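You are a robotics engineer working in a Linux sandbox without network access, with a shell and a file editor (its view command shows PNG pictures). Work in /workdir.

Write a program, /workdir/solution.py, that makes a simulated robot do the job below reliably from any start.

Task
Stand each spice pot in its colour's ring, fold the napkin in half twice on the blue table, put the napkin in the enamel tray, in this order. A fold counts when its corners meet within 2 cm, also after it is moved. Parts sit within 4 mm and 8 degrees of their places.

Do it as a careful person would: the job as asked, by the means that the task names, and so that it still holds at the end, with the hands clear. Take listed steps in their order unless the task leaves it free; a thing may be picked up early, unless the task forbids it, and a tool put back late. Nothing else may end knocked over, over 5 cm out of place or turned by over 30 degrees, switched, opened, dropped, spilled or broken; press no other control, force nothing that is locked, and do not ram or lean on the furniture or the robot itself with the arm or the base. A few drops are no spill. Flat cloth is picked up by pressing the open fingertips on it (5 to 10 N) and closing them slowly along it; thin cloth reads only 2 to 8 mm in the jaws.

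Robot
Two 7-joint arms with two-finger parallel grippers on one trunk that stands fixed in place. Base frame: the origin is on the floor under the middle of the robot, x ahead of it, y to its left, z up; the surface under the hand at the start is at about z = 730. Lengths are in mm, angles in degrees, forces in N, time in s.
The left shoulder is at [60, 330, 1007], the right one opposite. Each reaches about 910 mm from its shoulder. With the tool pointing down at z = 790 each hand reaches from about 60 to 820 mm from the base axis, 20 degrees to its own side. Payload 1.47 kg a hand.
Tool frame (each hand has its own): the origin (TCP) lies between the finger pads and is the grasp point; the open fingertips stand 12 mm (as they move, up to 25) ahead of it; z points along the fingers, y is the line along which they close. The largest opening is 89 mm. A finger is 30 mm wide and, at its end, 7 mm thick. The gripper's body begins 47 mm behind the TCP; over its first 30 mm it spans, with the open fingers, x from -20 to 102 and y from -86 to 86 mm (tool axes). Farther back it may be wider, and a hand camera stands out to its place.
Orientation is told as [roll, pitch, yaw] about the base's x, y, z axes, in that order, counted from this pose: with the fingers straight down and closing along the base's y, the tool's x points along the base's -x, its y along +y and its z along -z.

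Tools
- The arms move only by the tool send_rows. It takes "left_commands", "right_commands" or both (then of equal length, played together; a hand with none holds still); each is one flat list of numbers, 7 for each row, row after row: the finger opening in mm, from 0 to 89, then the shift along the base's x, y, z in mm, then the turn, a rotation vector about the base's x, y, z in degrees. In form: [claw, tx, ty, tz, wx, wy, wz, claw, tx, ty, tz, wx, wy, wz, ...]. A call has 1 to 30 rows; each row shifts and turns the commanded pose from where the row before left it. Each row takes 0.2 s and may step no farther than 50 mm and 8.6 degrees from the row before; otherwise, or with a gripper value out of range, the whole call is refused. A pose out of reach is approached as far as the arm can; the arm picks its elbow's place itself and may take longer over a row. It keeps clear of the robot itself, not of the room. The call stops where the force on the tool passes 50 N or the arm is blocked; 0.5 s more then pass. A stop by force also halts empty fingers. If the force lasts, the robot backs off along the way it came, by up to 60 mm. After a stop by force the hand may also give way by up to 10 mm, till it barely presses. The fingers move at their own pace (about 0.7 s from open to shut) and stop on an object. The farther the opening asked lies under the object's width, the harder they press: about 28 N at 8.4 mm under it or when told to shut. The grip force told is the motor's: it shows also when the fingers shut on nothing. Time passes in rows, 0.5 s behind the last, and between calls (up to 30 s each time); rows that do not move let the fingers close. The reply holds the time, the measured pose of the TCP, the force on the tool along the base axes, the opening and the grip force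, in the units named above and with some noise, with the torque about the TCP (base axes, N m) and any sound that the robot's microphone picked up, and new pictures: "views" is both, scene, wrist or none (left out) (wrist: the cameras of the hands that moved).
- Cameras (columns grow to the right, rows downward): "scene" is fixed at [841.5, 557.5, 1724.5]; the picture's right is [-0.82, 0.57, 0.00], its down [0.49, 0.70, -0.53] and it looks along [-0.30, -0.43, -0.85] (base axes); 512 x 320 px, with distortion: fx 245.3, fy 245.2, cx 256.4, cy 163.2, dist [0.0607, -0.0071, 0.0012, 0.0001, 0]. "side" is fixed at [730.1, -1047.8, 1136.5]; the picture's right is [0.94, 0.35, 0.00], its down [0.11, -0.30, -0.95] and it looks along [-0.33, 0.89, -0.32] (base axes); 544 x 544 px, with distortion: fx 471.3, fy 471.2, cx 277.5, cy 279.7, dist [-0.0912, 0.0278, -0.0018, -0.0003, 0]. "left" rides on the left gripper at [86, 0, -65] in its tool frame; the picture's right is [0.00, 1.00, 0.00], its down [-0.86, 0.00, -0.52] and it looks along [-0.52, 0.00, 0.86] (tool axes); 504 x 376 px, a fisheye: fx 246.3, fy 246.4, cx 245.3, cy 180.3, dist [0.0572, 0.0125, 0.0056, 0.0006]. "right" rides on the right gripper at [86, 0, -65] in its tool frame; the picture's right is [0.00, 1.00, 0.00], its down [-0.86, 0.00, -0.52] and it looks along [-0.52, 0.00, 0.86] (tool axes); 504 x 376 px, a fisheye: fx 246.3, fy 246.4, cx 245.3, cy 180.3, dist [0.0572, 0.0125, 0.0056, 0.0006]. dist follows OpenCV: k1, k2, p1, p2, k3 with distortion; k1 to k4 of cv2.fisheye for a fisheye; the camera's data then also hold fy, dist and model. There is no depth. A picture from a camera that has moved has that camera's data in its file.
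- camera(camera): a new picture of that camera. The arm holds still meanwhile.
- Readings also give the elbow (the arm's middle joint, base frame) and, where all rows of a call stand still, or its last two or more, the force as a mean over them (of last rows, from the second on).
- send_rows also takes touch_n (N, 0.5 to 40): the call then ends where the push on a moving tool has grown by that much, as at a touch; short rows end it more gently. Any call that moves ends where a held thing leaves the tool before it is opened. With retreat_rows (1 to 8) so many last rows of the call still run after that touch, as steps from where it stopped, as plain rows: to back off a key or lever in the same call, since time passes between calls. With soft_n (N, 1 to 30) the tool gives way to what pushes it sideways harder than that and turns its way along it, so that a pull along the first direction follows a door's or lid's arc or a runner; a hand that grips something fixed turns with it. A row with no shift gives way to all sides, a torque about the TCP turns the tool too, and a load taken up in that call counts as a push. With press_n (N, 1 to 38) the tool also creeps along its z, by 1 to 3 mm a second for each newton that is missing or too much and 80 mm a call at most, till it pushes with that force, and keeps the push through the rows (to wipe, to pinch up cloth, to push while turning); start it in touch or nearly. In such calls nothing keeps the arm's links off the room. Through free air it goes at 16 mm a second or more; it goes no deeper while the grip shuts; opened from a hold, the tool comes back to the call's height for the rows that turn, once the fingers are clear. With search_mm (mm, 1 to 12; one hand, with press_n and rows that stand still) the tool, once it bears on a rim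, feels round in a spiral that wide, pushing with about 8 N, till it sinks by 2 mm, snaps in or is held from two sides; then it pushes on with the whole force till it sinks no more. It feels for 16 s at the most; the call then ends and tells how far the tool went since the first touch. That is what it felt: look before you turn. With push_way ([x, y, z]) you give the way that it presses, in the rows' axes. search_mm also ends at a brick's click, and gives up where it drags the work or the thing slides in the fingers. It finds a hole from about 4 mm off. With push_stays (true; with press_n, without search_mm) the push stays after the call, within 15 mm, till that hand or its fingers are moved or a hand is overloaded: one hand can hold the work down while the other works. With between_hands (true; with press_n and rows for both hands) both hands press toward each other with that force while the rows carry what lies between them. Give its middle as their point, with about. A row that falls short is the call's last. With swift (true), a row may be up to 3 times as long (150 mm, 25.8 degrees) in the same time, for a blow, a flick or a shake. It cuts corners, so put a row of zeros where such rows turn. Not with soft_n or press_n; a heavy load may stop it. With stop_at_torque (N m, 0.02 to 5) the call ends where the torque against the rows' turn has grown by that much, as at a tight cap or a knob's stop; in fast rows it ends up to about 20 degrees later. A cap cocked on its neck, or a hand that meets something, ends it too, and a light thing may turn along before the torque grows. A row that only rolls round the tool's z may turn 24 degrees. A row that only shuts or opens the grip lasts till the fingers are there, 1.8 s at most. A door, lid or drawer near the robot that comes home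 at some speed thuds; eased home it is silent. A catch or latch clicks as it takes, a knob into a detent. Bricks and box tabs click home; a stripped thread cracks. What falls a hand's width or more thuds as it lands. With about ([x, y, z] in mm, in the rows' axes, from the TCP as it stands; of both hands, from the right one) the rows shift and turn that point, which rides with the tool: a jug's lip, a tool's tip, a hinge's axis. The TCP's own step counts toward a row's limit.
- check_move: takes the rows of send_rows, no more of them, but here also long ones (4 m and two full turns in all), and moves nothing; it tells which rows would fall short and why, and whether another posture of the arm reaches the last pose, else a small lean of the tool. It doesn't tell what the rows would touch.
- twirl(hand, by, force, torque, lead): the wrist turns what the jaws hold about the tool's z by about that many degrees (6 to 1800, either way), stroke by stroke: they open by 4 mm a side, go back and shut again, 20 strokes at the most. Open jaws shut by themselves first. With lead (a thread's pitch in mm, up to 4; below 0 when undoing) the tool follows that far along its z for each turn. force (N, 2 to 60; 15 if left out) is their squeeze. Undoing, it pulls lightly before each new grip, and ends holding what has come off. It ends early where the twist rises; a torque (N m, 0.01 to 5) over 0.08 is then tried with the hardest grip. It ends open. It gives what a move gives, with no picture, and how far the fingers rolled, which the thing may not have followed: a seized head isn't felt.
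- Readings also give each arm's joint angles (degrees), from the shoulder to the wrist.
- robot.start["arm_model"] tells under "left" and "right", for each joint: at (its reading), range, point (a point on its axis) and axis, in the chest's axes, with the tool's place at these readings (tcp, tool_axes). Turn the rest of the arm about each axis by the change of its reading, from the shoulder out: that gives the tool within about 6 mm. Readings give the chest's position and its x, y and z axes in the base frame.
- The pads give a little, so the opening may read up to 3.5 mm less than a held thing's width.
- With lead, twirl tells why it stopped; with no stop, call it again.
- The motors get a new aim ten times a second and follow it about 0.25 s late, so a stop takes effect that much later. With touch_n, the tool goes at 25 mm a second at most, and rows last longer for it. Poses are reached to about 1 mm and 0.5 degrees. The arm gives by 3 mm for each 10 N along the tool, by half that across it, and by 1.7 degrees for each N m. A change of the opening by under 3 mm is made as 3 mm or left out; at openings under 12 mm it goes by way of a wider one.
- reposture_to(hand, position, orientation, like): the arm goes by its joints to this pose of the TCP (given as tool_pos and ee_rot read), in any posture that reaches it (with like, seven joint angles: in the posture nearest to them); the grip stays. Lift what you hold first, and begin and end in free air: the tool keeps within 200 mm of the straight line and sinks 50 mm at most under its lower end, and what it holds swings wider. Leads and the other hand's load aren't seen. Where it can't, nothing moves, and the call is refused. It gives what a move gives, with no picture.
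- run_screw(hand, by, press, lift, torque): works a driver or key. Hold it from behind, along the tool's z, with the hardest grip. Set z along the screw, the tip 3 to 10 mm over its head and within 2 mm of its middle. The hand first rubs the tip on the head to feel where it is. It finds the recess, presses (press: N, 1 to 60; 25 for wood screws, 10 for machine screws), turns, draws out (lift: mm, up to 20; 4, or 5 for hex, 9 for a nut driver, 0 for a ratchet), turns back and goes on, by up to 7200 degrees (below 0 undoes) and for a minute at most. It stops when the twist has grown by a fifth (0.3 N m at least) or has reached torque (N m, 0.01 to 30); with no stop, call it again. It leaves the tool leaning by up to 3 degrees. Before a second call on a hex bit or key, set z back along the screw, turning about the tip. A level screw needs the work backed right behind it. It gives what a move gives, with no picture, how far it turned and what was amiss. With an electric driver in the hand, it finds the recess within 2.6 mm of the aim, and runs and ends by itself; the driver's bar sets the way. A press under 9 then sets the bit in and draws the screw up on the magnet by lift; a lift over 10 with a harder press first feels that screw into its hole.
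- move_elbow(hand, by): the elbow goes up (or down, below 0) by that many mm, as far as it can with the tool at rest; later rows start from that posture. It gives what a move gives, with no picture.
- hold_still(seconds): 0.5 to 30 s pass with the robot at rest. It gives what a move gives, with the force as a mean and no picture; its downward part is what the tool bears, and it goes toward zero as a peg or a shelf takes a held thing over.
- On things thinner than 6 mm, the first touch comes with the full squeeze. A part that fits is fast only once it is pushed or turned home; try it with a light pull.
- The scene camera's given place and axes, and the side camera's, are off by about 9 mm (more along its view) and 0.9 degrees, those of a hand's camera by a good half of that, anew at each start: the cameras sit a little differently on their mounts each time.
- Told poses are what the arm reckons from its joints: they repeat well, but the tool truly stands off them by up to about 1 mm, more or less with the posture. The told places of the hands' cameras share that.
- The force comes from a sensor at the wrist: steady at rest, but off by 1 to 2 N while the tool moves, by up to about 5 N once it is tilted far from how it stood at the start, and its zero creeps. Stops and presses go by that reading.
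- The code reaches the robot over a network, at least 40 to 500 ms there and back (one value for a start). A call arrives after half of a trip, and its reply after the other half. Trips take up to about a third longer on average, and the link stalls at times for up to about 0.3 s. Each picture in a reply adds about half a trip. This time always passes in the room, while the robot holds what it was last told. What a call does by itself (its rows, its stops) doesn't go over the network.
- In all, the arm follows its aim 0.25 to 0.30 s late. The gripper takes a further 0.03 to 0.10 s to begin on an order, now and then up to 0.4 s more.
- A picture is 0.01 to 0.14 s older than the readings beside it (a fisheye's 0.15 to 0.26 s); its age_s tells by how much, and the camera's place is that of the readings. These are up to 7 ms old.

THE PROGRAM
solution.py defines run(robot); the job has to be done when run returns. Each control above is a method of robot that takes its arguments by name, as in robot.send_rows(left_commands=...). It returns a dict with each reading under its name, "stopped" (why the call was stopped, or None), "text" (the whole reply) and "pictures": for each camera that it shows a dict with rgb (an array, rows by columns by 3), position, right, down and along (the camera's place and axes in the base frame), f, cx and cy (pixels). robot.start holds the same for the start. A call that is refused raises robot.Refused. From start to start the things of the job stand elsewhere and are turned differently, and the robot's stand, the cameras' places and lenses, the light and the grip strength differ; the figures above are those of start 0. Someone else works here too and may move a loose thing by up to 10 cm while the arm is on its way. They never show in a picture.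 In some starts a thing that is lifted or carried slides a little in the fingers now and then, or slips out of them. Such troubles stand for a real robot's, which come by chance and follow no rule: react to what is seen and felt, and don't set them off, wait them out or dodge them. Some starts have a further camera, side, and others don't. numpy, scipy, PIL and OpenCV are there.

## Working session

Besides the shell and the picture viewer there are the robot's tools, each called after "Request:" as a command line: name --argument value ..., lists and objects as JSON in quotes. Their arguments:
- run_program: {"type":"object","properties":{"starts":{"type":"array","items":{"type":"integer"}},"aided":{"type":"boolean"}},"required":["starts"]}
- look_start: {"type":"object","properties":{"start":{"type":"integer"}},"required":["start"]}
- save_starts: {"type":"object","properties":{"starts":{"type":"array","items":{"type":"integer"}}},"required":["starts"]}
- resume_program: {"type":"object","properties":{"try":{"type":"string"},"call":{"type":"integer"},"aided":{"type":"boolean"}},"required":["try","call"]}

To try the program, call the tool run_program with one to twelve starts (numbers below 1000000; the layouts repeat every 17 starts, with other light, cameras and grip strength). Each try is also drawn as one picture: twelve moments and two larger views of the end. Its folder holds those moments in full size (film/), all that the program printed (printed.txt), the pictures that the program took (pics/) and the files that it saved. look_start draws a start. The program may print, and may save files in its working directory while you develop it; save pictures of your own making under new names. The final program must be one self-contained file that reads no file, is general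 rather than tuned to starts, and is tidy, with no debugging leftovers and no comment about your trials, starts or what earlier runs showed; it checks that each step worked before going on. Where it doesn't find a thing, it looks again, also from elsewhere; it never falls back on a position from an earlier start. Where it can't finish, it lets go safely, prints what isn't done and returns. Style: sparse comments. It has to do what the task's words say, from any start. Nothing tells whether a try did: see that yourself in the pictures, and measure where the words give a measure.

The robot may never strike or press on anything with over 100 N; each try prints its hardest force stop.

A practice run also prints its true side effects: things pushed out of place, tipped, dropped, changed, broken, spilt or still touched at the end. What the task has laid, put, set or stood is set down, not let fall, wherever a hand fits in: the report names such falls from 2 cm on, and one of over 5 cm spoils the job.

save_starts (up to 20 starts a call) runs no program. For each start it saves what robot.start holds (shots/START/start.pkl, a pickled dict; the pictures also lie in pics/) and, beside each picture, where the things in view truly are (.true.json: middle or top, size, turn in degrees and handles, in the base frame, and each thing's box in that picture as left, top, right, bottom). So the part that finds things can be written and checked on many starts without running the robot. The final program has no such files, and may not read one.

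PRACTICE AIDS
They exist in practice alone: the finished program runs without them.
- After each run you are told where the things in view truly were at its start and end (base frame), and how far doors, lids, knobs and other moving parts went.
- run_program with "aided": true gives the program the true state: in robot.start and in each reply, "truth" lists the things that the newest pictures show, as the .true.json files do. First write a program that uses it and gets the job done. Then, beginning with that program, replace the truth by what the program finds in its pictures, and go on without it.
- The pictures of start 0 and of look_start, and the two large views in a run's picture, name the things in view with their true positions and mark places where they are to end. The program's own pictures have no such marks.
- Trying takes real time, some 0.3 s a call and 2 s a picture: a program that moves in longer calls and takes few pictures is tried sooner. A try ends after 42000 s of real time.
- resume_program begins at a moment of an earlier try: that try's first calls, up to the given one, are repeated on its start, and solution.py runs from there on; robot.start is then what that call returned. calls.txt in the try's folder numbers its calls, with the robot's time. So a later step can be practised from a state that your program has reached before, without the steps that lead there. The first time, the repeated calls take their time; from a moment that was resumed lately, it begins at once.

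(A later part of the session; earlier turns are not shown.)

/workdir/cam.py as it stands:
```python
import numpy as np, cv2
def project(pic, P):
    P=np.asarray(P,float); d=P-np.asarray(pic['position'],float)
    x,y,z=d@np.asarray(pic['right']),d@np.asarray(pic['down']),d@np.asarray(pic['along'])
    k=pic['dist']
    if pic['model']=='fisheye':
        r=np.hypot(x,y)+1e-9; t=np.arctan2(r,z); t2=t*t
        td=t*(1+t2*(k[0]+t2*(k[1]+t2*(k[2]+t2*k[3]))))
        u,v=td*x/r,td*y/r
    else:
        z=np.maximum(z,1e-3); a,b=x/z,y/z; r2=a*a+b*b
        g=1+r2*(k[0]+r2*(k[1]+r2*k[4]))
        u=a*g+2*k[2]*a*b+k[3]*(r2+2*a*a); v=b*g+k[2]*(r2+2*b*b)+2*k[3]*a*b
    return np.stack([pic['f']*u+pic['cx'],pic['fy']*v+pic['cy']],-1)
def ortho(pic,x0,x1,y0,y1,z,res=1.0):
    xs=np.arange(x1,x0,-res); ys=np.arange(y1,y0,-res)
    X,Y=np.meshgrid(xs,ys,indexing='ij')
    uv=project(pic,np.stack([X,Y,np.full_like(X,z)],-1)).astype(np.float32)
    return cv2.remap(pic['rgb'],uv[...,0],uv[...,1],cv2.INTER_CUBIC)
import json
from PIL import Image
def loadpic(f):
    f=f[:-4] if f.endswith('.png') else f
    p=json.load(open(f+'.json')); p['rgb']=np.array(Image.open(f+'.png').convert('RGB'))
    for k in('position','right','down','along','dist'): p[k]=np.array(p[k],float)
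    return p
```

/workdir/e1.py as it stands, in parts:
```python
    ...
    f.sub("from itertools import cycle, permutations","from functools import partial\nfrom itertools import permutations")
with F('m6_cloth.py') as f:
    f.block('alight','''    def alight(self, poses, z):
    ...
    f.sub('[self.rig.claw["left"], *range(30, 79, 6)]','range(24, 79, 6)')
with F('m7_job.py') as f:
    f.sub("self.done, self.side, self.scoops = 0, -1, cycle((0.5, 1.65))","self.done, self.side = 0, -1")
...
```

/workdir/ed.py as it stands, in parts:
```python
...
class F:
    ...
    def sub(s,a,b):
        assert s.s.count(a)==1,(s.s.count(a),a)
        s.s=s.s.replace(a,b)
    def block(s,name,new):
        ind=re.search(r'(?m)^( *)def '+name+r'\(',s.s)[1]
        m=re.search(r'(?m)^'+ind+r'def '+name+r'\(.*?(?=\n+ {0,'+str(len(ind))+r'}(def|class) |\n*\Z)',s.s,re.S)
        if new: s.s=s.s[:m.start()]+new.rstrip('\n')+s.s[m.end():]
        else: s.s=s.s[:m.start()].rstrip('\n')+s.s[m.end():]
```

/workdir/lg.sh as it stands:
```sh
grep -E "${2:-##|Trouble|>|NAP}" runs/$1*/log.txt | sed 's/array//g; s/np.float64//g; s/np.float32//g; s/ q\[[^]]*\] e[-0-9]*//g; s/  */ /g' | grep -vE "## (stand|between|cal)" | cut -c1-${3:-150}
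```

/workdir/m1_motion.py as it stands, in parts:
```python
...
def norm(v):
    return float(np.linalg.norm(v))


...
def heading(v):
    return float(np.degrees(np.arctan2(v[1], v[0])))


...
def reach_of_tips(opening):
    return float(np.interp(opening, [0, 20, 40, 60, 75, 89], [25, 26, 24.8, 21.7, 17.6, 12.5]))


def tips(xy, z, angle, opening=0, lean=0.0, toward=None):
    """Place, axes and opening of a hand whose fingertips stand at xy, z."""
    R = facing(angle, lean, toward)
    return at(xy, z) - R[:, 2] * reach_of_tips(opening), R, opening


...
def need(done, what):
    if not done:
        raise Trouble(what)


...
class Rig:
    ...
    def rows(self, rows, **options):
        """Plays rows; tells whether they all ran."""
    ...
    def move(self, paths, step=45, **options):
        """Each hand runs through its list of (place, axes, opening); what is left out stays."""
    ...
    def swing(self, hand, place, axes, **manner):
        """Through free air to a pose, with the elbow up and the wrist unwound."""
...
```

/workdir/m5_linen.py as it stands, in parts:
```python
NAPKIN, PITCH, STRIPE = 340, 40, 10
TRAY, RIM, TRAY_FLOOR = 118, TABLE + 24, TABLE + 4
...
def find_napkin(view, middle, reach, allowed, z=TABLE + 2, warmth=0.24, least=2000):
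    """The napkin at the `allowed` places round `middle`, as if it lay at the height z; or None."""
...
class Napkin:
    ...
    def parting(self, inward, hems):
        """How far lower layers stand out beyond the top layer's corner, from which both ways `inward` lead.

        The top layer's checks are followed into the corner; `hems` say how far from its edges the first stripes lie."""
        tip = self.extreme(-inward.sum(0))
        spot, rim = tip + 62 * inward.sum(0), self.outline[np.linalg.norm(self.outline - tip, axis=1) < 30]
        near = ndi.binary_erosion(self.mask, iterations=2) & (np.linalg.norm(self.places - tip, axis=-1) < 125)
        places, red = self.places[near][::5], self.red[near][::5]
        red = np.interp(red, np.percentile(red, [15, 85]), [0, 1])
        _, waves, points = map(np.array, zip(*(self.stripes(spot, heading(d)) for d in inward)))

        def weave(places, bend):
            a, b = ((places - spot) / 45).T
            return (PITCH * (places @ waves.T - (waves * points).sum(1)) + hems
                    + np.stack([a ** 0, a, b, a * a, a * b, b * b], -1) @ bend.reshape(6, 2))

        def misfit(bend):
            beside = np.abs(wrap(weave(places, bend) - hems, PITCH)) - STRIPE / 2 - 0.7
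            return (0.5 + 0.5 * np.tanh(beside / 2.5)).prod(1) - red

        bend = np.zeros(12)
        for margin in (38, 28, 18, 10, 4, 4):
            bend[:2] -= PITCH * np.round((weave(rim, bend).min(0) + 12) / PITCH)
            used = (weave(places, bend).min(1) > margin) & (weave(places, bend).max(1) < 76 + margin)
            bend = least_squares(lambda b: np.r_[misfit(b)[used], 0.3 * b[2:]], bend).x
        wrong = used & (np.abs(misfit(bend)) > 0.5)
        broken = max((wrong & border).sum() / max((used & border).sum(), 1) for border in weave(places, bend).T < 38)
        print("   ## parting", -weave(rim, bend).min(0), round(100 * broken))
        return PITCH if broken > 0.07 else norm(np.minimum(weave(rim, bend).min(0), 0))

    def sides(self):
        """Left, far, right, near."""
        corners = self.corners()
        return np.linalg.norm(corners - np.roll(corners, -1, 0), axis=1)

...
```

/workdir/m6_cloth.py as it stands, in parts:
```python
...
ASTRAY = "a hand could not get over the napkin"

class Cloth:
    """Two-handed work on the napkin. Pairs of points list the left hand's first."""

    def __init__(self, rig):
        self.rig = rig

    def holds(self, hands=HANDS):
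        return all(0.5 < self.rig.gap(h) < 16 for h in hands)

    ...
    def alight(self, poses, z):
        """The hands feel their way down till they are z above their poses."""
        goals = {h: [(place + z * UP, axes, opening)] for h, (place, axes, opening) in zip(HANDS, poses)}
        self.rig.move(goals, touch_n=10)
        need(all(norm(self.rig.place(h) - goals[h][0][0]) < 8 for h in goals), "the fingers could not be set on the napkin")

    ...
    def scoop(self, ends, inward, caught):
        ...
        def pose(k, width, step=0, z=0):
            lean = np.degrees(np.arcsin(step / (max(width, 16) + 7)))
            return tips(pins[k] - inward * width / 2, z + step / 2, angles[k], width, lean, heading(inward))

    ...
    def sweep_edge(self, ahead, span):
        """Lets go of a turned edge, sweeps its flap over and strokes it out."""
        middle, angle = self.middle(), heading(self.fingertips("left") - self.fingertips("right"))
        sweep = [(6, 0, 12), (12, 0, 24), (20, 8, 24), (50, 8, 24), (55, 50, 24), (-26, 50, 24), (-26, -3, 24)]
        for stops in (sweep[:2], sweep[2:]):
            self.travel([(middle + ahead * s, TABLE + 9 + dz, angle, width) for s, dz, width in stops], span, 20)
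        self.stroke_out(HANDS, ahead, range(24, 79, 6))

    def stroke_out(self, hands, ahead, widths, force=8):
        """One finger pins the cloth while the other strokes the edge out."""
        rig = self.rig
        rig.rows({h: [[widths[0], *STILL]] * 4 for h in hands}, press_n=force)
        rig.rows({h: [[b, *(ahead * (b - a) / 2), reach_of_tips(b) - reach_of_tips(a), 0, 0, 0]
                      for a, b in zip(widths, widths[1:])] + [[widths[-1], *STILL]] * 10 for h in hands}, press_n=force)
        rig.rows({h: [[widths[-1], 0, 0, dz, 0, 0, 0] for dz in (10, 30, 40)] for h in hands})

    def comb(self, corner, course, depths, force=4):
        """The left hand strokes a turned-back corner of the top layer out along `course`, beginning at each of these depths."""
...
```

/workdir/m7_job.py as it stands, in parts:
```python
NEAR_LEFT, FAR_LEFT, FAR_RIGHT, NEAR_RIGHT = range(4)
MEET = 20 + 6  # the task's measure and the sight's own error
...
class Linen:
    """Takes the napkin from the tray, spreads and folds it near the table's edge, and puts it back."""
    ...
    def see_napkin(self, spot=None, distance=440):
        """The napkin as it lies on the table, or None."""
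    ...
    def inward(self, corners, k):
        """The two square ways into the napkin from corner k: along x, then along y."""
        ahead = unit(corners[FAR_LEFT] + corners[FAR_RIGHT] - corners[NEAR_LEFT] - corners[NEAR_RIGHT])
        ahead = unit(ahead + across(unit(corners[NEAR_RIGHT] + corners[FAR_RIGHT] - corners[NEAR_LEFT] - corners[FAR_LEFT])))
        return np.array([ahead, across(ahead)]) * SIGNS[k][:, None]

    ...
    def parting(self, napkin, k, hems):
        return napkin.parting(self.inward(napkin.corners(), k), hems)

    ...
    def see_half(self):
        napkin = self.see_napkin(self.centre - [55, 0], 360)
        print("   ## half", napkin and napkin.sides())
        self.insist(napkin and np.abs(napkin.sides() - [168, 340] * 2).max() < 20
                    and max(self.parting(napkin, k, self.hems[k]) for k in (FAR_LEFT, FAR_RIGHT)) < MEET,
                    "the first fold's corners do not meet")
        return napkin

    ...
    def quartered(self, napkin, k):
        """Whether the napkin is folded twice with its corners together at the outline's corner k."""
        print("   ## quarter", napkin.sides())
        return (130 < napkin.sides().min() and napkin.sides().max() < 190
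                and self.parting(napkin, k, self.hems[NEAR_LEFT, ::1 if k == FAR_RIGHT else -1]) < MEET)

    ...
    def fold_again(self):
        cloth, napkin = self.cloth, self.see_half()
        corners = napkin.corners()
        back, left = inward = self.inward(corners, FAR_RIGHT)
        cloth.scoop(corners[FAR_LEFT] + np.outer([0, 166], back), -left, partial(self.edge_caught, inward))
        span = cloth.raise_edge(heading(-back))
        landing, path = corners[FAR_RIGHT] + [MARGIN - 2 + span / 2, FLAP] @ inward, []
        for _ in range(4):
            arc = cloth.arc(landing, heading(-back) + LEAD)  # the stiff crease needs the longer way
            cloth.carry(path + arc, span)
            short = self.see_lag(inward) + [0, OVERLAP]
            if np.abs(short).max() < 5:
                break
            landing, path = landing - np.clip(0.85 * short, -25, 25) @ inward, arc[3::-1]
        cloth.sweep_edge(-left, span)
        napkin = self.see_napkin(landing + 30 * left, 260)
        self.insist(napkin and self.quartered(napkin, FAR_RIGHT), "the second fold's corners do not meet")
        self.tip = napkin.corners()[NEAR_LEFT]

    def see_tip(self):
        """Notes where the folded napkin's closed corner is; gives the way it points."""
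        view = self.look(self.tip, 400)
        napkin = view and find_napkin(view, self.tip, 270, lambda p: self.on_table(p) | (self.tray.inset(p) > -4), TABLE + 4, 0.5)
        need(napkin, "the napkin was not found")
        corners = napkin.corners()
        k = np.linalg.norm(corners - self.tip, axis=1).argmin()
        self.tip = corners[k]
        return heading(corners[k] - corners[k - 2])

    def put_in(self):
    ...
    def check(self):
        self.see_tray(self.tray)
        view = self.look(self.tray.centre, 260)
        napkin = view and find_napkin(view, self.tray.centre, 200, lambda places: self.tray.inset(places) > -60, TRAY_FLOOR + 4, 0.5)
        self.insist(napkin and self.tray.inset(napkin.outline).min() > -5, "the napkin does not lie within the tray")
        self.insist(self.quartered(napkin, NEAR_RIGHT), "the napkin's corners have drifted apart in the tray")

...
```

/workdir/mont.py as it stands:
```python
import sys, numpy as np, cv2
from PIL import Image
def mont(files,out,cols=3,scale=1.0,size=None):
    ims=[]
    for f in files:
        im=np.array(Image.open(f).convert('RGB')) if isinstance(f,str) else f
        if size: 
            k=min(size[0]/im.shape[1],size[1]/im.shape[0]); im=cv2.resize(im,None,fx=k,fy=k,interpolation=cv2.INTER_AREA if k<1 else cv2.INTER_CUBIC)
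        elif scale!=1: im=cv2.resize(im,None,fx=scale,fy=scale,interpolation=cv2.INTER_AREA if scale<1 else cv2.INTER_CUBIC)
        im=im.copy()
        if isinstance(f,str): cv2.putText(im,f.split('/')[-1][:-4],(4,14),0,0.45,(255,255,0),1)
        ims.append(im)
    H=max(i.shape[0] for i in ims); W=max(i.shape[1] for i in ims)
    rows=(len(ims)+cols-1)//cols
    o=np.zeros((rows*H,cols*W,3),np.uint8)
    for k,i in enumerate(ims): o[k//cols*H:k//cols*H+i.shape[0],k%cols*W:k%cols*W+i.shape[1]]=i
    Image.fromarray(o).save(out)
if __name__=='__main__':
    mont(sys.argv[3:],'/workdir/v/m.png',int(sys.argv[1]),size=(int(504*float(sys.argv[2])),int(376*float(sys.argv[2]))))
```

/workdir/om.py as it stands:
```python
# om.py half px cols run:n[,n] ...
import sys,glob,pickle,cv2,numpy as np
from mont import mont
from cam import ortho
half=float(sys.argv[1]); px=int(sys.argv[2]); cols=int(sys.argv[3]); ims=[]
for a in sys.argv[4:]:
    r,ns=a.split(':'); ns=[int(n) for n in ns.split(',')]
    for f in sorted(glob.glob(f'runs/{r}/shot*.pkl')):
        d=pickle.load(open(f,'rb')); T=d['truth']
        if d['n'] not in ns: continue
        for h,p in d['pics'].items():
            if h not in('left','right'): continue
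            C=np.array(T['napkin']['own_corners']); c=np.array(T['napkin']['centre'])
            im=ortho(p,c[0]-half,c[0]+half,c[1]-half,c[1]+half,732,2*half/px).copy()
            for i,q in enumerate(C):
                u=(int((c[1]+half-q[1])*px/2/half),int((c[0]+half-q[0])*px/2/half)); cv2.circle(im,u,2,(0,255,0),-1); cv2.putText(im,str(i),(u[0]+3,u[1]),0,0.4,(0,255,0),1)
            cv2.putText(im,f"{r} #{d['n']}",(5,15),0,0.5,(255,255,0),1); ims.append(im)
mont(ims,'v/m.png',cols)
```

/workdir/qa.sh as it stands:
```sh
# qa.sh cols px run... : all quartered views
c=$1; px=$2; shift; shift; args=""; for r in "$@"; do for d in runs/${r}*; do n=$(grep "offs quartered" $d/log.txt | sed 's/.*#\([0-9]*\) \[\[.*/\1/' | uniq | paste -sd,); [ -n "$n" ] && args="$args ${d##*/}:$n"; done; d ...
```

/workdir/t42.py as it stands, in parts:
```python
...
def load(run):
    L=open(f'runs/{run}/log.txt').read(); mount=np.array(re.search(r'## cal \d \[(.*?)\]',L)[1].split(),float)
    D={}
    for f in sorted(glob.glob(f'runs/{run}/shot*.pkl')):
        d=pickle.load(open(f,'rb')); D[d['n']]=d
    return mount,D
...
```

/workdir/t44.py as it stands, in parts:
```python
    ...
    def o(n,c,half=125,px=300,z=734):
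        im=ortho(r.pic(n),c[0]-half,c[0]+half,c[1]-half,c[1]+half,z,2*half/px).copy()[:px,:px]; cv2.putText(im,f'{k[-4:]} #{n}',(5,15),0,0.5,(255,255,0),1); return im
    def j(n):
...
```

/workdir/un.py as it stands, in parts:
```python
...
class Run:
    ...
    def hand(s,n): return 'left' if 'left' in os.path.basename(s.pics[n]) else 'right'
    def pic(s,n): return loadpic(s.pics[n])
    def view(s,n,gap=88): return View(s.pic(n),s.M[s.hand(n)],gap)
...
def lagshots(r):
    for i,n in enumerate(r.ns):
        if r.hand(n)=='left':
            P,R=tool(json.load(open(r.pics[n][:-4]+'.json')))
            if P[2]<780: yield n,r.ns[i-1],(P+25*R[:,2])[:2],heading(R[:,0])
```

View /workdir/v/m.png

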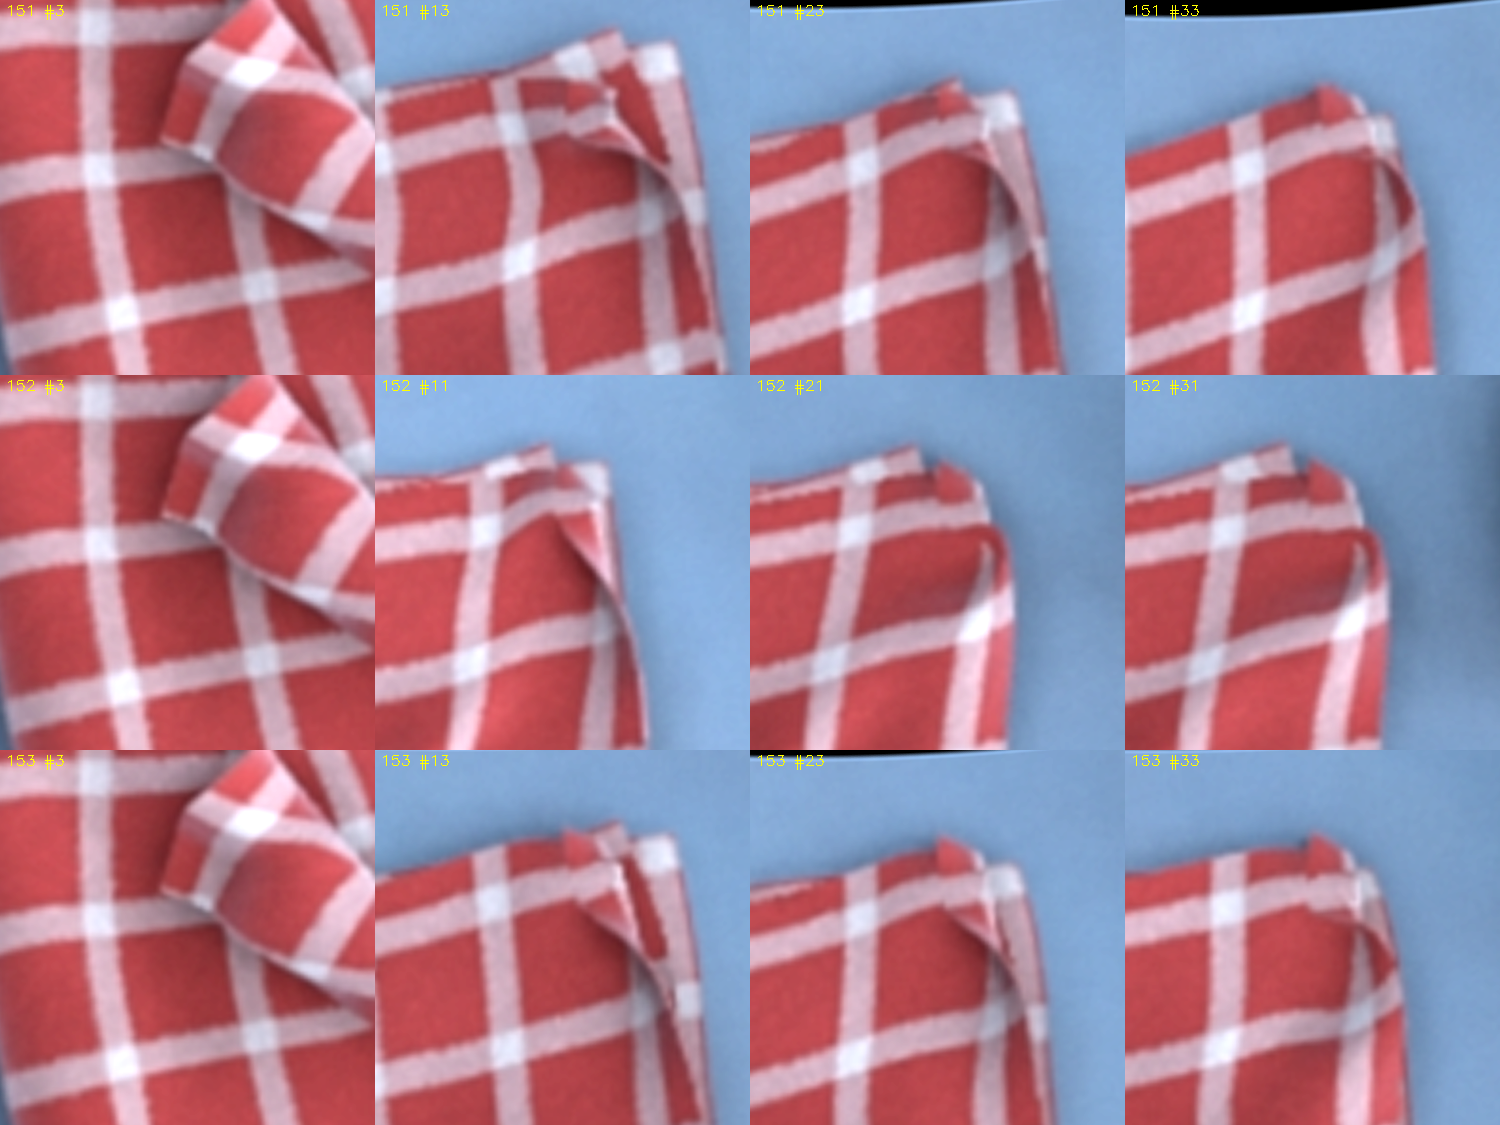

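```bash
cd /workdir && cat ed.py | head -30; mkdir -p bak154 && cp m[0-9]_*.py bak154/ && python3 - <<'E'
from ed import *
with F('m5_linen.py') as f:
    f.sub('''"""How far lower layers stand out beyond the top layer's corner, from which both ways `inward` lead.

        The top layer's checks are followed into the corner; `hems` say how far from its edges the first stripes lie."""''',
    '''"""How far lower layers stand out beyond the top layer's corner, and whether that corner is turned back.

        The top layer's checks are followed into the corner, from which both ways `inward` lead;
        `hems` say how far from its edges the first stripes lie."""''')
    f.sub("(weave(rim, bend).min(0) + 12)","(weave(rim, bend).min(0) + 9)")
    f.sub('''        print("   ## parting", -weave(rim, bend).min(0), round(100 * broken))
        return PITCH if broken > 0.07 else norm(np.minimum(weave(rim, bend).min(0), 0))''',
    '''        beyond = -weave(rim, bend).min(0)
        print("   ## parting", beyond, round(100 * broken, 1))
        return PITCH if broken > 0.07 else norm(beyond), broken > 0.012 or beyond.min() < -4''')
with F('m6_cloth.py') as f:
    f.sub('''        self.stroke_out(HANDS, ahead, range(24, 79, 6))

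    def stroke_out(self, hands, ahead, widths, force=8):
        """One finger pins the cloth while the other strokes the edge out."""
        rig = self.rig
        rig.rows({h: [[widths[0], *STILL]] * 4 for h in hands}, press_n=force)
        rig.rows({h: [[b, *(ahead * (b - a) / 2), reach_of_tips(b) - reach_of_tips(a), 0, 0, 0]
                      for a, b in zip(widths, widths[1:])] + [[widths[-1], *STILL]] * 10 for h in hands}, press_n=force)
        rig.rows({h: [[widths[-1], 0, 0, dz, 0, 0, 0] for dz in (10, 30, 40)] for h in hands})
''','''        self.stroke_out(HANDS, [tips(ahead * width / 2, 0, 0, width) for width in range(24, 79, 6)], 8)

    def stroke_out(self, hands, poses, force):
        """One finger pins the cloth while the other strokes the edge out."""
        rig, first, last = self.rig, poses[0][2], poses[-1][2]
        rig.rows({h: [[first, *STILL]] * 4 for h in hands}, press_n=force)
        rig.rows({h: [row(a, b) for a, b in zip(poses, poses[1:])] + [[last, *STILL]] * 10 for h in hands}, press_n=force)
        rig.rows({h: [[last, 0, 0, dz, 0, 0, 0] for dz in (10, 30, 40)] for h in hands})
''')
    f.block('comb','''    def comb(self, corner, course, depth):
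        """The left hand pins the cloth at this depth behind a turned-back corner and rolls it out along `course`."""
        ahead = way(course)
        poses = [tips(corner + (width / 2 - depth) * ahead, TABLE + 1, course + 90, width, lean_for(1.5, width), course)
                 for width in range(14, min(81, depth + 8), 6)]
        need(self.rig.go("left", poses[0][0] + 50 * UP, *poses[0][1:]), ASTRAY)
        self.alight(poses[:1], 7)
        self.stroke_out(["left"], poses, 6)
''')
    f.sub('''            lean = np.degrees(np.arcsin(step / (max(width, 16) + 7)))
            return tips(pins[k] - inward * width / 2, z + step / 2, angles[k], width, lean, heading(inward))''',
    '''            return tips(pins[k] - inward * width / 2, z + step / 2, angles[k], width, lean_for(step, width), heading(inward))''')
    f.sub('''class Cloth:''','''def lean_for(step, opening):
    """The lean that sets one fingertip a step lower than the other."""
    return np.degrees(np.arcsin(step / (max(opening, 16) + 7)))


class Cloth:''')
with F('m7_job.py') as f:
    f.sub("max(self.parting(napkin, k, self.hems[k]) for","max(self.parting(napkin, k, self.hems[k])[0] for")
    f.sub("::1 if k == FAR_RIGHT else -1]) < MEET)","::1 if k == FAR_RIGHT else -1])[0] < MEET)")
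    f.sub('''        napkin = self.see_napkin(landing + 30 * left, 260)
''','''        napkin = self.uncurl(self.see_napkin(landing + 30 * left, 260))
''')
    f.sub('''    def see_tip(self):''','''    def uncurl(self, napkin):
        """Rolls out the folded napkin's top corner where it lies turned back."""
        for depths in ((152, 107), (49,)):
            if napkin and napkin.sides().max() < 200 and self.parting(napkin, FAR_RIGHT, self.hems[NEAR_LEFT])[1]:
                corners = napkin.corners()
                back, left = self.inward(corners, FAR_RIGHT)
                for depth in depths:
                    self.cloth.comb(corners[FAR_RIGHT] + 8 * back, heading(-left) + 22, depth)
                napkin = self.see_napkin(napkin.middle, 260)
        return napkin

    def see_tip(self):''')
E
sed -n '/def sweep_edge/,/def lay_alone/p' m6_cloth.py
cat > t47.py <<'E'
from un import *
for k in sys.argv[1:]:
    r=Run(k); L=Linen.__new__(Linen); ls=list(lagshots(r)); out=[]
    for n in r.ns:
        if n<ls[0][0] or r.hand(n)!='left': continue
        p=json.load(open(r.pics[n][:-4]+'.json'))
        if abs(p['position'][2]-989.6)<3:
            c=(np.array(p['position'])+np.array(p['along'])*260/abs(p['along'][2]))[:2]; tray=c[1]>250
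            n2=find_napkin(r.view(n),c,200,lambda q:np.abs(q-c).max(-1)<(170 if tray else 112),*((TRAY_FLOOR+4,0.5) if tray else ()))
            print(k,n,'tray' if tray else 'tabl',n2.sides(),end=' '); L.parting(n2,NEAR_RIGHT if tray else FAR_RIGHT,np.array([15.,15]))
E
python3 t47.py $(cd runs; ls -d 146_*[0-9])
```

```text
import re
class F:
    def __init__(s,f): s.f=f; s.s=open(f).read()
    def __enter__(s): return s
    def __exit__(s,t,*a):
        if t is None: open(s.f,'w').write(s.s)
    def sub(s,a,b):
        assert s.s.count(a)==1,(s.s.count(a),a)
        s.s=s.s.replace(a,b)
    def block(s,name,new):
        ind=re.search(r'(?m)^( *)def '+name+r'\(',s.s)[1]
        m=re.search(r'(?m)^'+ind+r'def '+name+r'\(.*?(?=\n+ {0,'+str(len(ind))+r'}(def|class) |\n*\Z)',s.s,re.S)
        if new: s.s=s.s[:m.start()]+new.rstrip('\n')+s.s[m.end():]
        else: s.s=s.s[:m.start()].rstrip('\n')+s.s[m.end():]
    def sweep_edge(self, ahead, span):
        """Lets go of a turned edge, sweeps its flap over and strokes it out."""
        middle, angle = self.middle(), heading(self.fingertips("left") - self.fingertips("right"))
        sweep = [(6, 0, 12), (12, 0, 24), (20, 8, 24), (50, 8, 24), (55, 50, 24), (-26, 50, 24), (-26, -3, 24)]
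        for stops in (sweep[:2], sweep[2:]):
            self.travel([(middle + ahead * s, TABLE + 9 + dz, angle, width) for s, dz, width in stops], span, 20)
        self.stroke_out(HANDS, [tips(ahead * width / 2, 0, 0, width) for width in range(24, 79, 6)], 8)

    def stroke_out(self, hands, poses, force):
        """One finger pins the cloth while the other strokes the edge out."""
        rig, first, last = self.rig, poses[0][2], poses[-1][2]
        rig.rows({h: [[first, *STILL]] * 4 for h in hands}, press_n=force)
        rig.rows({h: [row(a, b) for a, b in zip(poses, poses[1:])] + [[last, *STILL]] * 10 for h in hands}, press_n=force)
        rig.rows({h: [[last, 0, 0, dz, 0, 0, 0] for dz in (10, 30, 40)] for h in hands})

    def comb(self, corner, course, depth):
        """The left hand pins the cloth at this depth behind a turned-back corner and rolls it out along `course`."""
        ahead = way(course)
        poses = [tips(corner + (width / 2 - depth) * ahead, TABLE + 1, course + 90, width, lean_for(1.5, width), course)
                 for width in range(14, min(81, depth + 8), 6)]
        need(self.rig.go("left", poses[0][0] + 50 * UP, *poses[0][1:]), ASTRAY)
        self.alight(poses[:1], 7)
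        self.stroke_out(["left"], poses, 6)

    def lay_alone(self, hand, middle):
146_start2012 351 tabl [150.6 169.7 119.3 152.8]    ## parting [11.6 10. ] 20.2
146_start2013 364 tabl [146.7 179.2 117.9 161.1]    ## parting [25.5  6.7] 0.0
146_start2013 396 tray [154.4 163.3 155.6 175.6]    ## parting [7.2 1.6] 0.0
146_start2014 492 tabl [131.8 176.5 118.9 165.6]    ## parting [18.2  6. ] 0.2
146_start2014 524 tabl [137.4 210.8 135.1 216.4]    ## parting [1.4 7.6] 37.6
146_start2015 379 tabl [147.5 180.5 119.  171.1]    ## parting [25.2 15.7] 0.0
146_start2015 410 tray [154.6 157.7 161.1 161.3]    ## parting [12.3 -7.5] 2.1
146_start2016 359 tabl [127.6 172.7 122.6 156.7]    ## parting [23.7 10.6] 0.0
146_start2016 391 tray [151.4 158.3 161.9 167.9]    ## parting [7.8 2.4] 0.0
146_start2017 361 tabl [142.7 177.9 125.4 168. ]    ## parting [-10.8  10. ] 0.0
146_start2017 393 tabl [141.5 212.8 130.  213.2]    ## parting [-3.8  6.7] 39.2
146_start2018 444 tabl [146.7 175.  122.1 166.9]    ## parting [-9.2 28.9] 22.2
146_start2018 606 tabl [162.2 175.5 126.5 154.2]    ## parting [-8.6 11.3] 1.4
146_start2018 637 tabl [135.  217.4 101.  205.8]    ## parting [ 3.6 11.6] 35.2
146_start2019 347 tabl [121.9 172.8 123.1 166.4]    ## parting [-10.9   5.1] 0.0
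146_start2019 379 tray [151.8 157.2 169.  170.1]    ## parting [8.8 1.2] 0.0
146_start2020 421 tabl [127.3 172.5 119.6 160.8]    ## parting [26.  10.1] 0.0
146_start2020 453 tabl [138.7 216.2 126.2 207.5]    ## parting [-8.  14.5] 28.9
146_start2021 529 tabl [127.4 172.6 119.6 168.1]    ## parting [27.5 19. ] 0.0
146_start2021 560 tray [164.1 153.7 166.3 160.5]    ## parting [18.3  0.9] 0.2
146_start2022 423 tabl [141.  180.7 125.4 172.3]    ## parting [-9.5 17.2] 0.0
146_start2022 454 tray [166.  161.9 159.4 165.7]    ## parting [19.   0.9] 0.0
146_start2023 383 tabl [125.5 180.7 120.6 157. ]    ## parting [24.7 15.5] 0.0
146_start2023 415 tray [153.6 162.5 132.9 169.4]    ## parting [10.4  1.6] 0.0
```

```bash
cd /workdir && ls runs/146_start2021 runs/ | head -20; cat fin.py | head -30; grep -l "own corners" -r runs/146* | head
```

```text
runs/:
002_start1
003_start5
004_start5
005_start5
006_start5
007_start5
008_start5
009_start5
010_start5
011_start5
012_start5
013_start5
014_start5
015_start5
016_start5
017_start5
018_start5
019_start5
020_start5
import numpy as np,re,glob,pickle,sys
np.set_printoptions(precision=1,suppress=True,linewidth=200)
R115={2000:(-104,[(565,164),(566,170),(561,162),(564,165)]),2001:(-115,[(691,313),(680,310),(684,316),(686,315)]),2002:(-89,[(610,244),(607,236),(605,232),(607,239)]),2003:(-98,[(764,109),(749,96),(754,97),(752,104)]),2004:(-99,[(714,229),(710,225),(713,217),(721,216)]),2005:(-88,[(604,199),(599,190),(598,190),(601,197)]),2007:(-70,[(578,212),(579,209),(580,210),(580,216)]),2008:(-103,[(577,43),(571,38),(584,31),(589,42)]),2009:(-54,[(741,344),(738,331),(739,335),(737,337)]),2010:(-86,[(572,290),(562,283),(563,284),(565,289)]),2011:(-64,[(801,387),(799,375),(773,390),(773,393)])}
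def rows(D):
    out=[]
    for k,(yaw,C) in D.items():
        a=np.radians(yaw+90); C=np.array(C,float)[:,:2]@np.array([[np.cos(a),-np.sin(a)],[np.sin(a),np.cos(a)]])*[1,-1]
        o=np.r_[C[0]-C[1],C[2]-C[3],(C[0]+C[1]-C[2]-C[3])/2,np.linalg.norm(C[:,None]-C,axis=2).max()]; print(k,o.round()); out.append(o)
    out=np.array(out); out=out[out[:,-1]<25]; print('mean',out.mean(0)); print('sd  ',out.std(0))
print('u = outward across fold 2, v = outward across fold 1: c0-c1, c2-c3, top-bottom')
if len(sys.argv)<2: rows(R115)
for pat in sys.argv[1:]:
    D={}
    for r in sorted(glob.glob(f'runs/{pat}*')):
        T=pickle.load(open(sorted(glob.glob(r+'/shot*.pkl'))[-1],'rb'))['truth']; D[r[5:]]=(T['linen tray']['yaw'],T['napkin']['own_corners'])
    rows(D)
runs/146_start2012/solution.py
runs/146_start2013/solution.py
runs/146_start2014/solution.py
runs/146_start2015/solution.py
runs/146_start2016/solution.py
runs/146_start2017/solution.py
runs/146_start2018/solution.py
runs/146_start2019/solution.py
runs/146_start2020/solution.py
runs/146_start2021/solution.py
```

```bash
cd /workdir && cat > body.py <<'E'
nap=L.uncurl(L.see_napkin(np.array(S.T['napkin']['centre'][:2]),260)); print('   ## ok',L.quartered(nap,2))
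L.tip=nap.corners()[NEAR_LEFT]; L.edge=205; L.put_in(); L.check()
E
echo "[dict(run='146_start2012')]" > vs.txt; echo 0 > q.txt
```

```text
(no output)
```

Request:
resume_program --try "146_start2012" --call 306 --aided true

```text
start 2012: the program ran to its end; ended at 646 s after 60 calls; force stops 0; side effects: none; picture: runs/155_start2012/film.png
truly, at the start (base frame, mm): spice stand middle [494.0, -321.0, 743.0], turned 5.0 degrees; salt pot middle [272.0, -456.0, 758.0], turned -80.0 degrees; pepper pot middle [495.0, -532.0, 758.0], turned 64.0 degrees; chilli pot middle [408.0, -513.0, 758.0], turned 58.0 degrees; turmeric pot middle [505.0, -459.0, 758.0], turned 19.0 degrees; coriander pot middle [735.0, -555.0, 758.0], turned 35.0 degrees; cumin pot middle [642.0, -549.0, 758.0], turned -63.0 degrees; ginger pot middle [464.0, -597.0, 758.0], turned 33.0 degrees; cloves pot middle [565.0, -655.0, 758.0], turned 108.0 degrees; napkin middle [565.0, 315.0, 749.0], its own corners [[544.0, 436.0, 735.0], [416.0, 271.0, 735.0], [561.0, 183.0, 735.0], [699.0, 355.0, 735.0]], 39% lying open; blue table top [640.0, -55.0, 730.0], turned -90.0 degrees; linen tray top [566.0, 313.0, 734.0], turned -121.0 degrees; enamel tray middle [566.0, 313.0, 742.0], turned -121.0 degrees; yellow t-shirt middle [730.0, -47.0, 763.0], its own corners (two of the hem, then the upper outer ends) [[677.0, -126.0, 732.0], [657.0, 49.0, 735.0], [725.0, 20.0, 731.0], [733.0, -69.0, 731.0]], the middle of its top edge [747.0, 17.0, 732.0], 18% lying open
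truly, at the end (base frame, mm): spice stand middle [494.0, -321.0, 743.0], turned 5.0 degrees; salt pot middle [548.0, -317.0, 770.0], turned -134.0 degrees; pepper pot middle [524.0, -276.0, 770.0], turned 55.0 degrees; chilli pot middle [477.0, -271.0, 770.0], turned 103.0 degrees; turmeric pot middle [444.0, -304.0, 770.0], turned 105.0 degrees; coriander pot middle [447.0, -350.0, 770.0], turned -5.0 degrees; cumin pot middle [486.0, -375.0, 770.0], turned -51.0 degrees; ginger pot middle [531.0, -361.0, 770.0], turned 110.0 degrees; cloves pot middle [494.0, -321.0, 770.0], turned 172.0 degrees; napkin middle [427.0, 220.0, 741.0], its own corners [[374.0, 136.0, 742.0], [362.0, 134.0, 735.0], [348.0, 143.0, 735.0], [354.0, 139.0, 735.0]], 23% lying open; blue table top [640.0, -55.0, 730.0], turned -90.0 degrees; linen tray top [429.0, 213.0, 734.0], turned -169.0 degrees; enamel tray middle [429.0, 213.0, 742.0], turned -169.0 degrees
```

```bash
cd /workdir; for r in 155; do ./lg.sh $r "offs|NAP|variant|parting|Error|ok|Troub" 190; done; ./qa.sh 4 375 155
```

```text
 ## variant {'run': '146_start2012'}
 NAP #3 [[394, -23, 740], [454, -105, 732], [454, -120, 732], [451, -113, 731]] 0.26 765.0 d [101, 15, 7, 106, 114, 8]
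 ## parting [-7.1 16.4] 9.4
 NAP #18 [[460, -104, 739], [464, -114, 731], [461, -129, 732], [459, -122, 731]] 0.26 755.0 d [13, 15, 7, 19, 25, 9]
 ## parting [ 0.8 -6. ] 5.1
 NAP #30 [[477, -122, 739], [479, -133, 731], [470, -147, 732], [468, -140, 731]] 0.26 752.0 d [13, 16, 7, 21, 26, 13]
 ## parting [ 1.2 -7.9] 2.6
 ## offs quartered #30 [[9, 18, 8], [11, 7, 0], [2, -7, 1]] max 27
 ## ok True
 ## parting [-6.9 1.2] 1.6
 ## offs quartered #60 [[20, -3, 7], [8, -5, 0], [-6, 4, 0]] max 28
```

View /workdir/v/m.png

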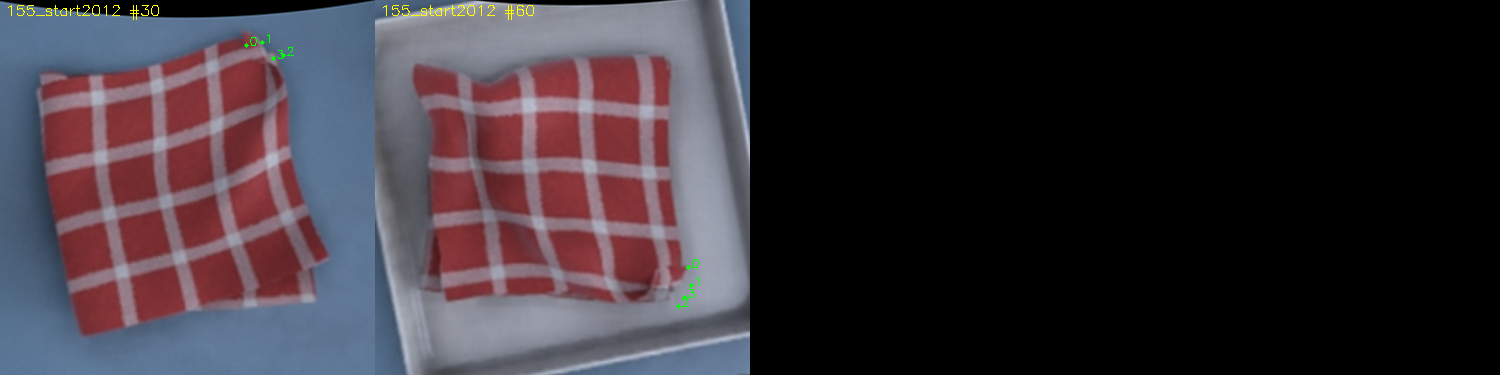

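```bash
cd /workdir && cat > t48.py <<'E'
from un import *
ims=[]
for k in sys.argv[1:]:
    r=Run(k); ls=list(lagshots(r))
    grp=[ls[0]]
    for l in ls[1:]:
        if l[0]-grp[-1][0]<12: grp.append(l)
    def o(n,c,half=45,px=187,z=734):
        im=ortho(r.pic(n),c[0]-half,c[0]+half,c[1]-half,c[1]+half,z,2*half/px).copy()[:px,:px]; im=np.uint8(np.clip(im*1.3,0,255)); cv2.putText(im,f'{k[-4:]} #{n}',(5,15),0,0.5,(255,255,0),1); return cv2.resize(im,(187,187))
    def j(n):
        im=cv2.resize(r.pic(n)['rgb'][190:280,195:285],(187,187),interpolation=cv2.INTER_CUBIC); im=np.uint8(255*(im/255)**0.65); cv2.putText(im,f'#{n}',(5,15),0,0.5,(255,255,0),1); return im
    q=r.ns[r.ns.index(grp[-1][0])+1]; sc=[g for g in grp if abs(g[2][1]-grp[0][2][1])<50]
    ims+=[o(grp[0][1],grp[0][2]+[-15,22]),j(sc[-1][0]),j(grp[-1][0]),o(q,grp[-1][2]+[-15,-15])]
    print(k,len(sc),len(grp)-len(sc))
mont(ims,'v/m.png',8)
E
python3 t48.py $(cd runs; ls -d 146_*[0-9])
```

```text
146_start2012 1 4
146_start2013 1 1
146_start2014 1 2
146_start2015 1 2
146_start2016 1 2
146_start2017 1 2
146_start2018 1 3
146_start2019 1 3
146_start2020 2 2
146_start2021 1 2
146_start2022 1 3
146_start2023 1 1
```

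View /workdir/v/m.png

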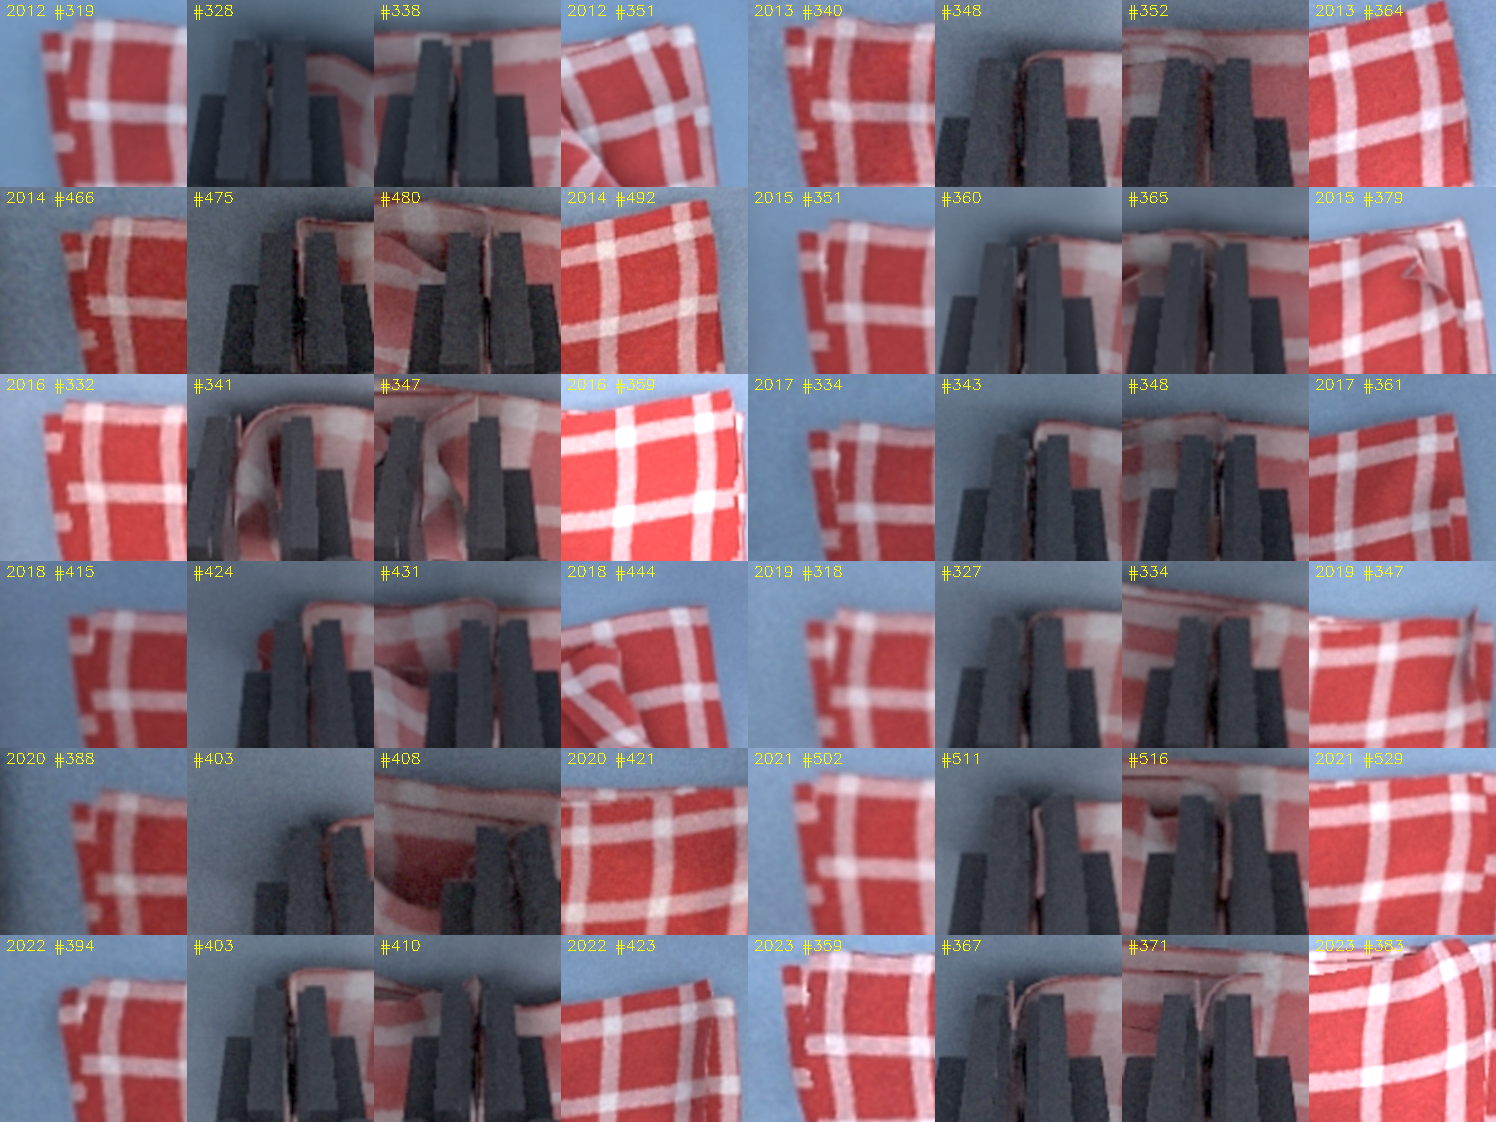

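```bash
cd /workdir && cat > body.py <<'E'
def see():
    nap=L.see_napkin(np.array(S.T['napkin']['centre'][:2]),260); L.quartered(nap,2); C=nap.corners(); return C[2],L.inward(C,2)
c,iw=see()
for d in (152,107): L.cloth.comb(c+8*iw[0],heading(-iw[1])+22,d)
for force,margin in v['rubs']:
    c,iw=see(); course=heading(-iw[1]); a=way(course)
    poses=[tips(c+[margin+4,115]@iw,TABLE,course+180,0,22,course),tips(c+[margin,42]@iw,TABLE,course,0,8,course)]
    for h,p in zip(HANDS,poses): need(g.swing(h,p[0]+at(-SIDE[h]*40*a,130),p[1]),'swing')
    g.move({h:[(p[0]+50*UP,*p[1:])] for h,p in zip(HANDS,poses)})
    L.cloth.alight(poses,12)
    g.rows({'left':[[0,*STILL]]*6},press_n=14,push_stays=True)
    g.rows({'right':[[0,*STILL]]*6+[[0,*(3*a),0,0,0,0]]*16},press_n=force)
    g.rows({h:[[0,*(-SIDE[h]*a*dz/2*(dz>10)),dz,0,0,0] for dz in(10,40,40,40)] for h in HANDS})
see()
E
echo "[dict(run='146_start2012',rubs=[(2,14),(5,14)])]" > vs.txt; echo 0 > q.txt
```

```text
(no output)
```

Request:
resume_program --try "146_start2012" --call 306 --aided true

```text
start 2012: the program ran to its end; ended at 612 s after 42 calls; force stops 0; side effects: none; picture: runs/156_start2012/film.png
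truly, at the start (base frame, mm): spice stand middle [494.0, -321.0, 743.0], turned 5.0 degrees; salt pot middle [272.0, -456.0, 758.0], turned -80.0 degrees; pepper pot middle [495.0, -532.0, 758.0], turned 64.0 degrees; chilli pot middle [408.0, -513.0, 758.0], turned 58.0 degrees; turmeric pot middle [505.0, -459.0, 758.0], turned 19.0 degrees; coriander pot middle [735.0, -555.0, 758.0], turned 35.0 degrees; cumin pot middle [642.0, -549.0, 758.0], turned -63.0 degrees; ginger pot middle [464.0, -597.0, 758.0], turned 33.0 degrees; cloves pot middle [565.0, -655.0, 758.0], turned 108.0 degrees; napkin middle [565.0, 315.0, 749.0], its own corners [[544.0, 436.0, 735.0], [416.0, 271.0, 735.0], [561.0, 183.0, 735.0], [699.0, 355.0, 735.0]], 39% lying open; blue table top [640.0, -55.0, 730.0], turned -90.0 degrees; linen tray top [566.0, 313.0, 734.0], turned -121.0 degrees; enamel tray middle [566.0, 313.0, 742.0], turned -121.0 degrees; yellow t-shirt middle [730.0, -47.0, 763.0], its own corners (two of the hem, then the upper outer ends) [[677.0, -126.0, 732.0], [657.0, 49.0, 735.0], [725.0, 20.0, 731.0], [733.0, -69.0, 731.0]], the middle of its top edge [747.0, 17.0, 732.0], 18% lying open
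truly, at the end (base frame, mm): spice stand middle [494.0, -321.0, 743.0], turned 5.0 degrees; salt pot middle [548.0, -317.0, 770.0], turned -134.0 degrees; pepper pot middle [524.0, -276.0, 770.0], turned 55.0 degrees; chilli pot middle [477.0, -271.0, 770.0], turned 103.0 degrees; turmeric pot middle [444.0, -304.0, 770.0], turned 105.0 degrees; coriander pot middle [447.0, -350.0, 770.0], turned -5.0 degrees; cumin pot middle [486.0, -375.0, 770.0], turned -51.0 degrees; ginger pot middle [531.0, -361.0, 770.0], turned 110.0 degrees; cloves pot middle [494.0, -321.0, 770.0], turned 172.0 degrees; napkin middle [366.0, -71.0, 734.0], its own corners [[452.0, -114.0, 738.0], [461.0, -122.0, 731.0], [455.0, -138.0, 732.0], [454.0, -131.0, 731.0]], 26% lying open; blue table top [640.0, -55.0, 730.0], turned -90.0 degrees; linen tray top [344.0, 385.0, 734.0], turned 180.0 degrees; yellow t-shirt middle [730.0, -47.0, 763.0], its own corners (two of the hem, then the upper outer ends) [[677.0, -126.0, 732.0], [657.0, 50.0, 735.0], [725.0, 20.0, 731.0], [733.0, -69.0, 731.0]], the middle of its top edge [747.0, 17.0, 732.0], 18% lying open
```

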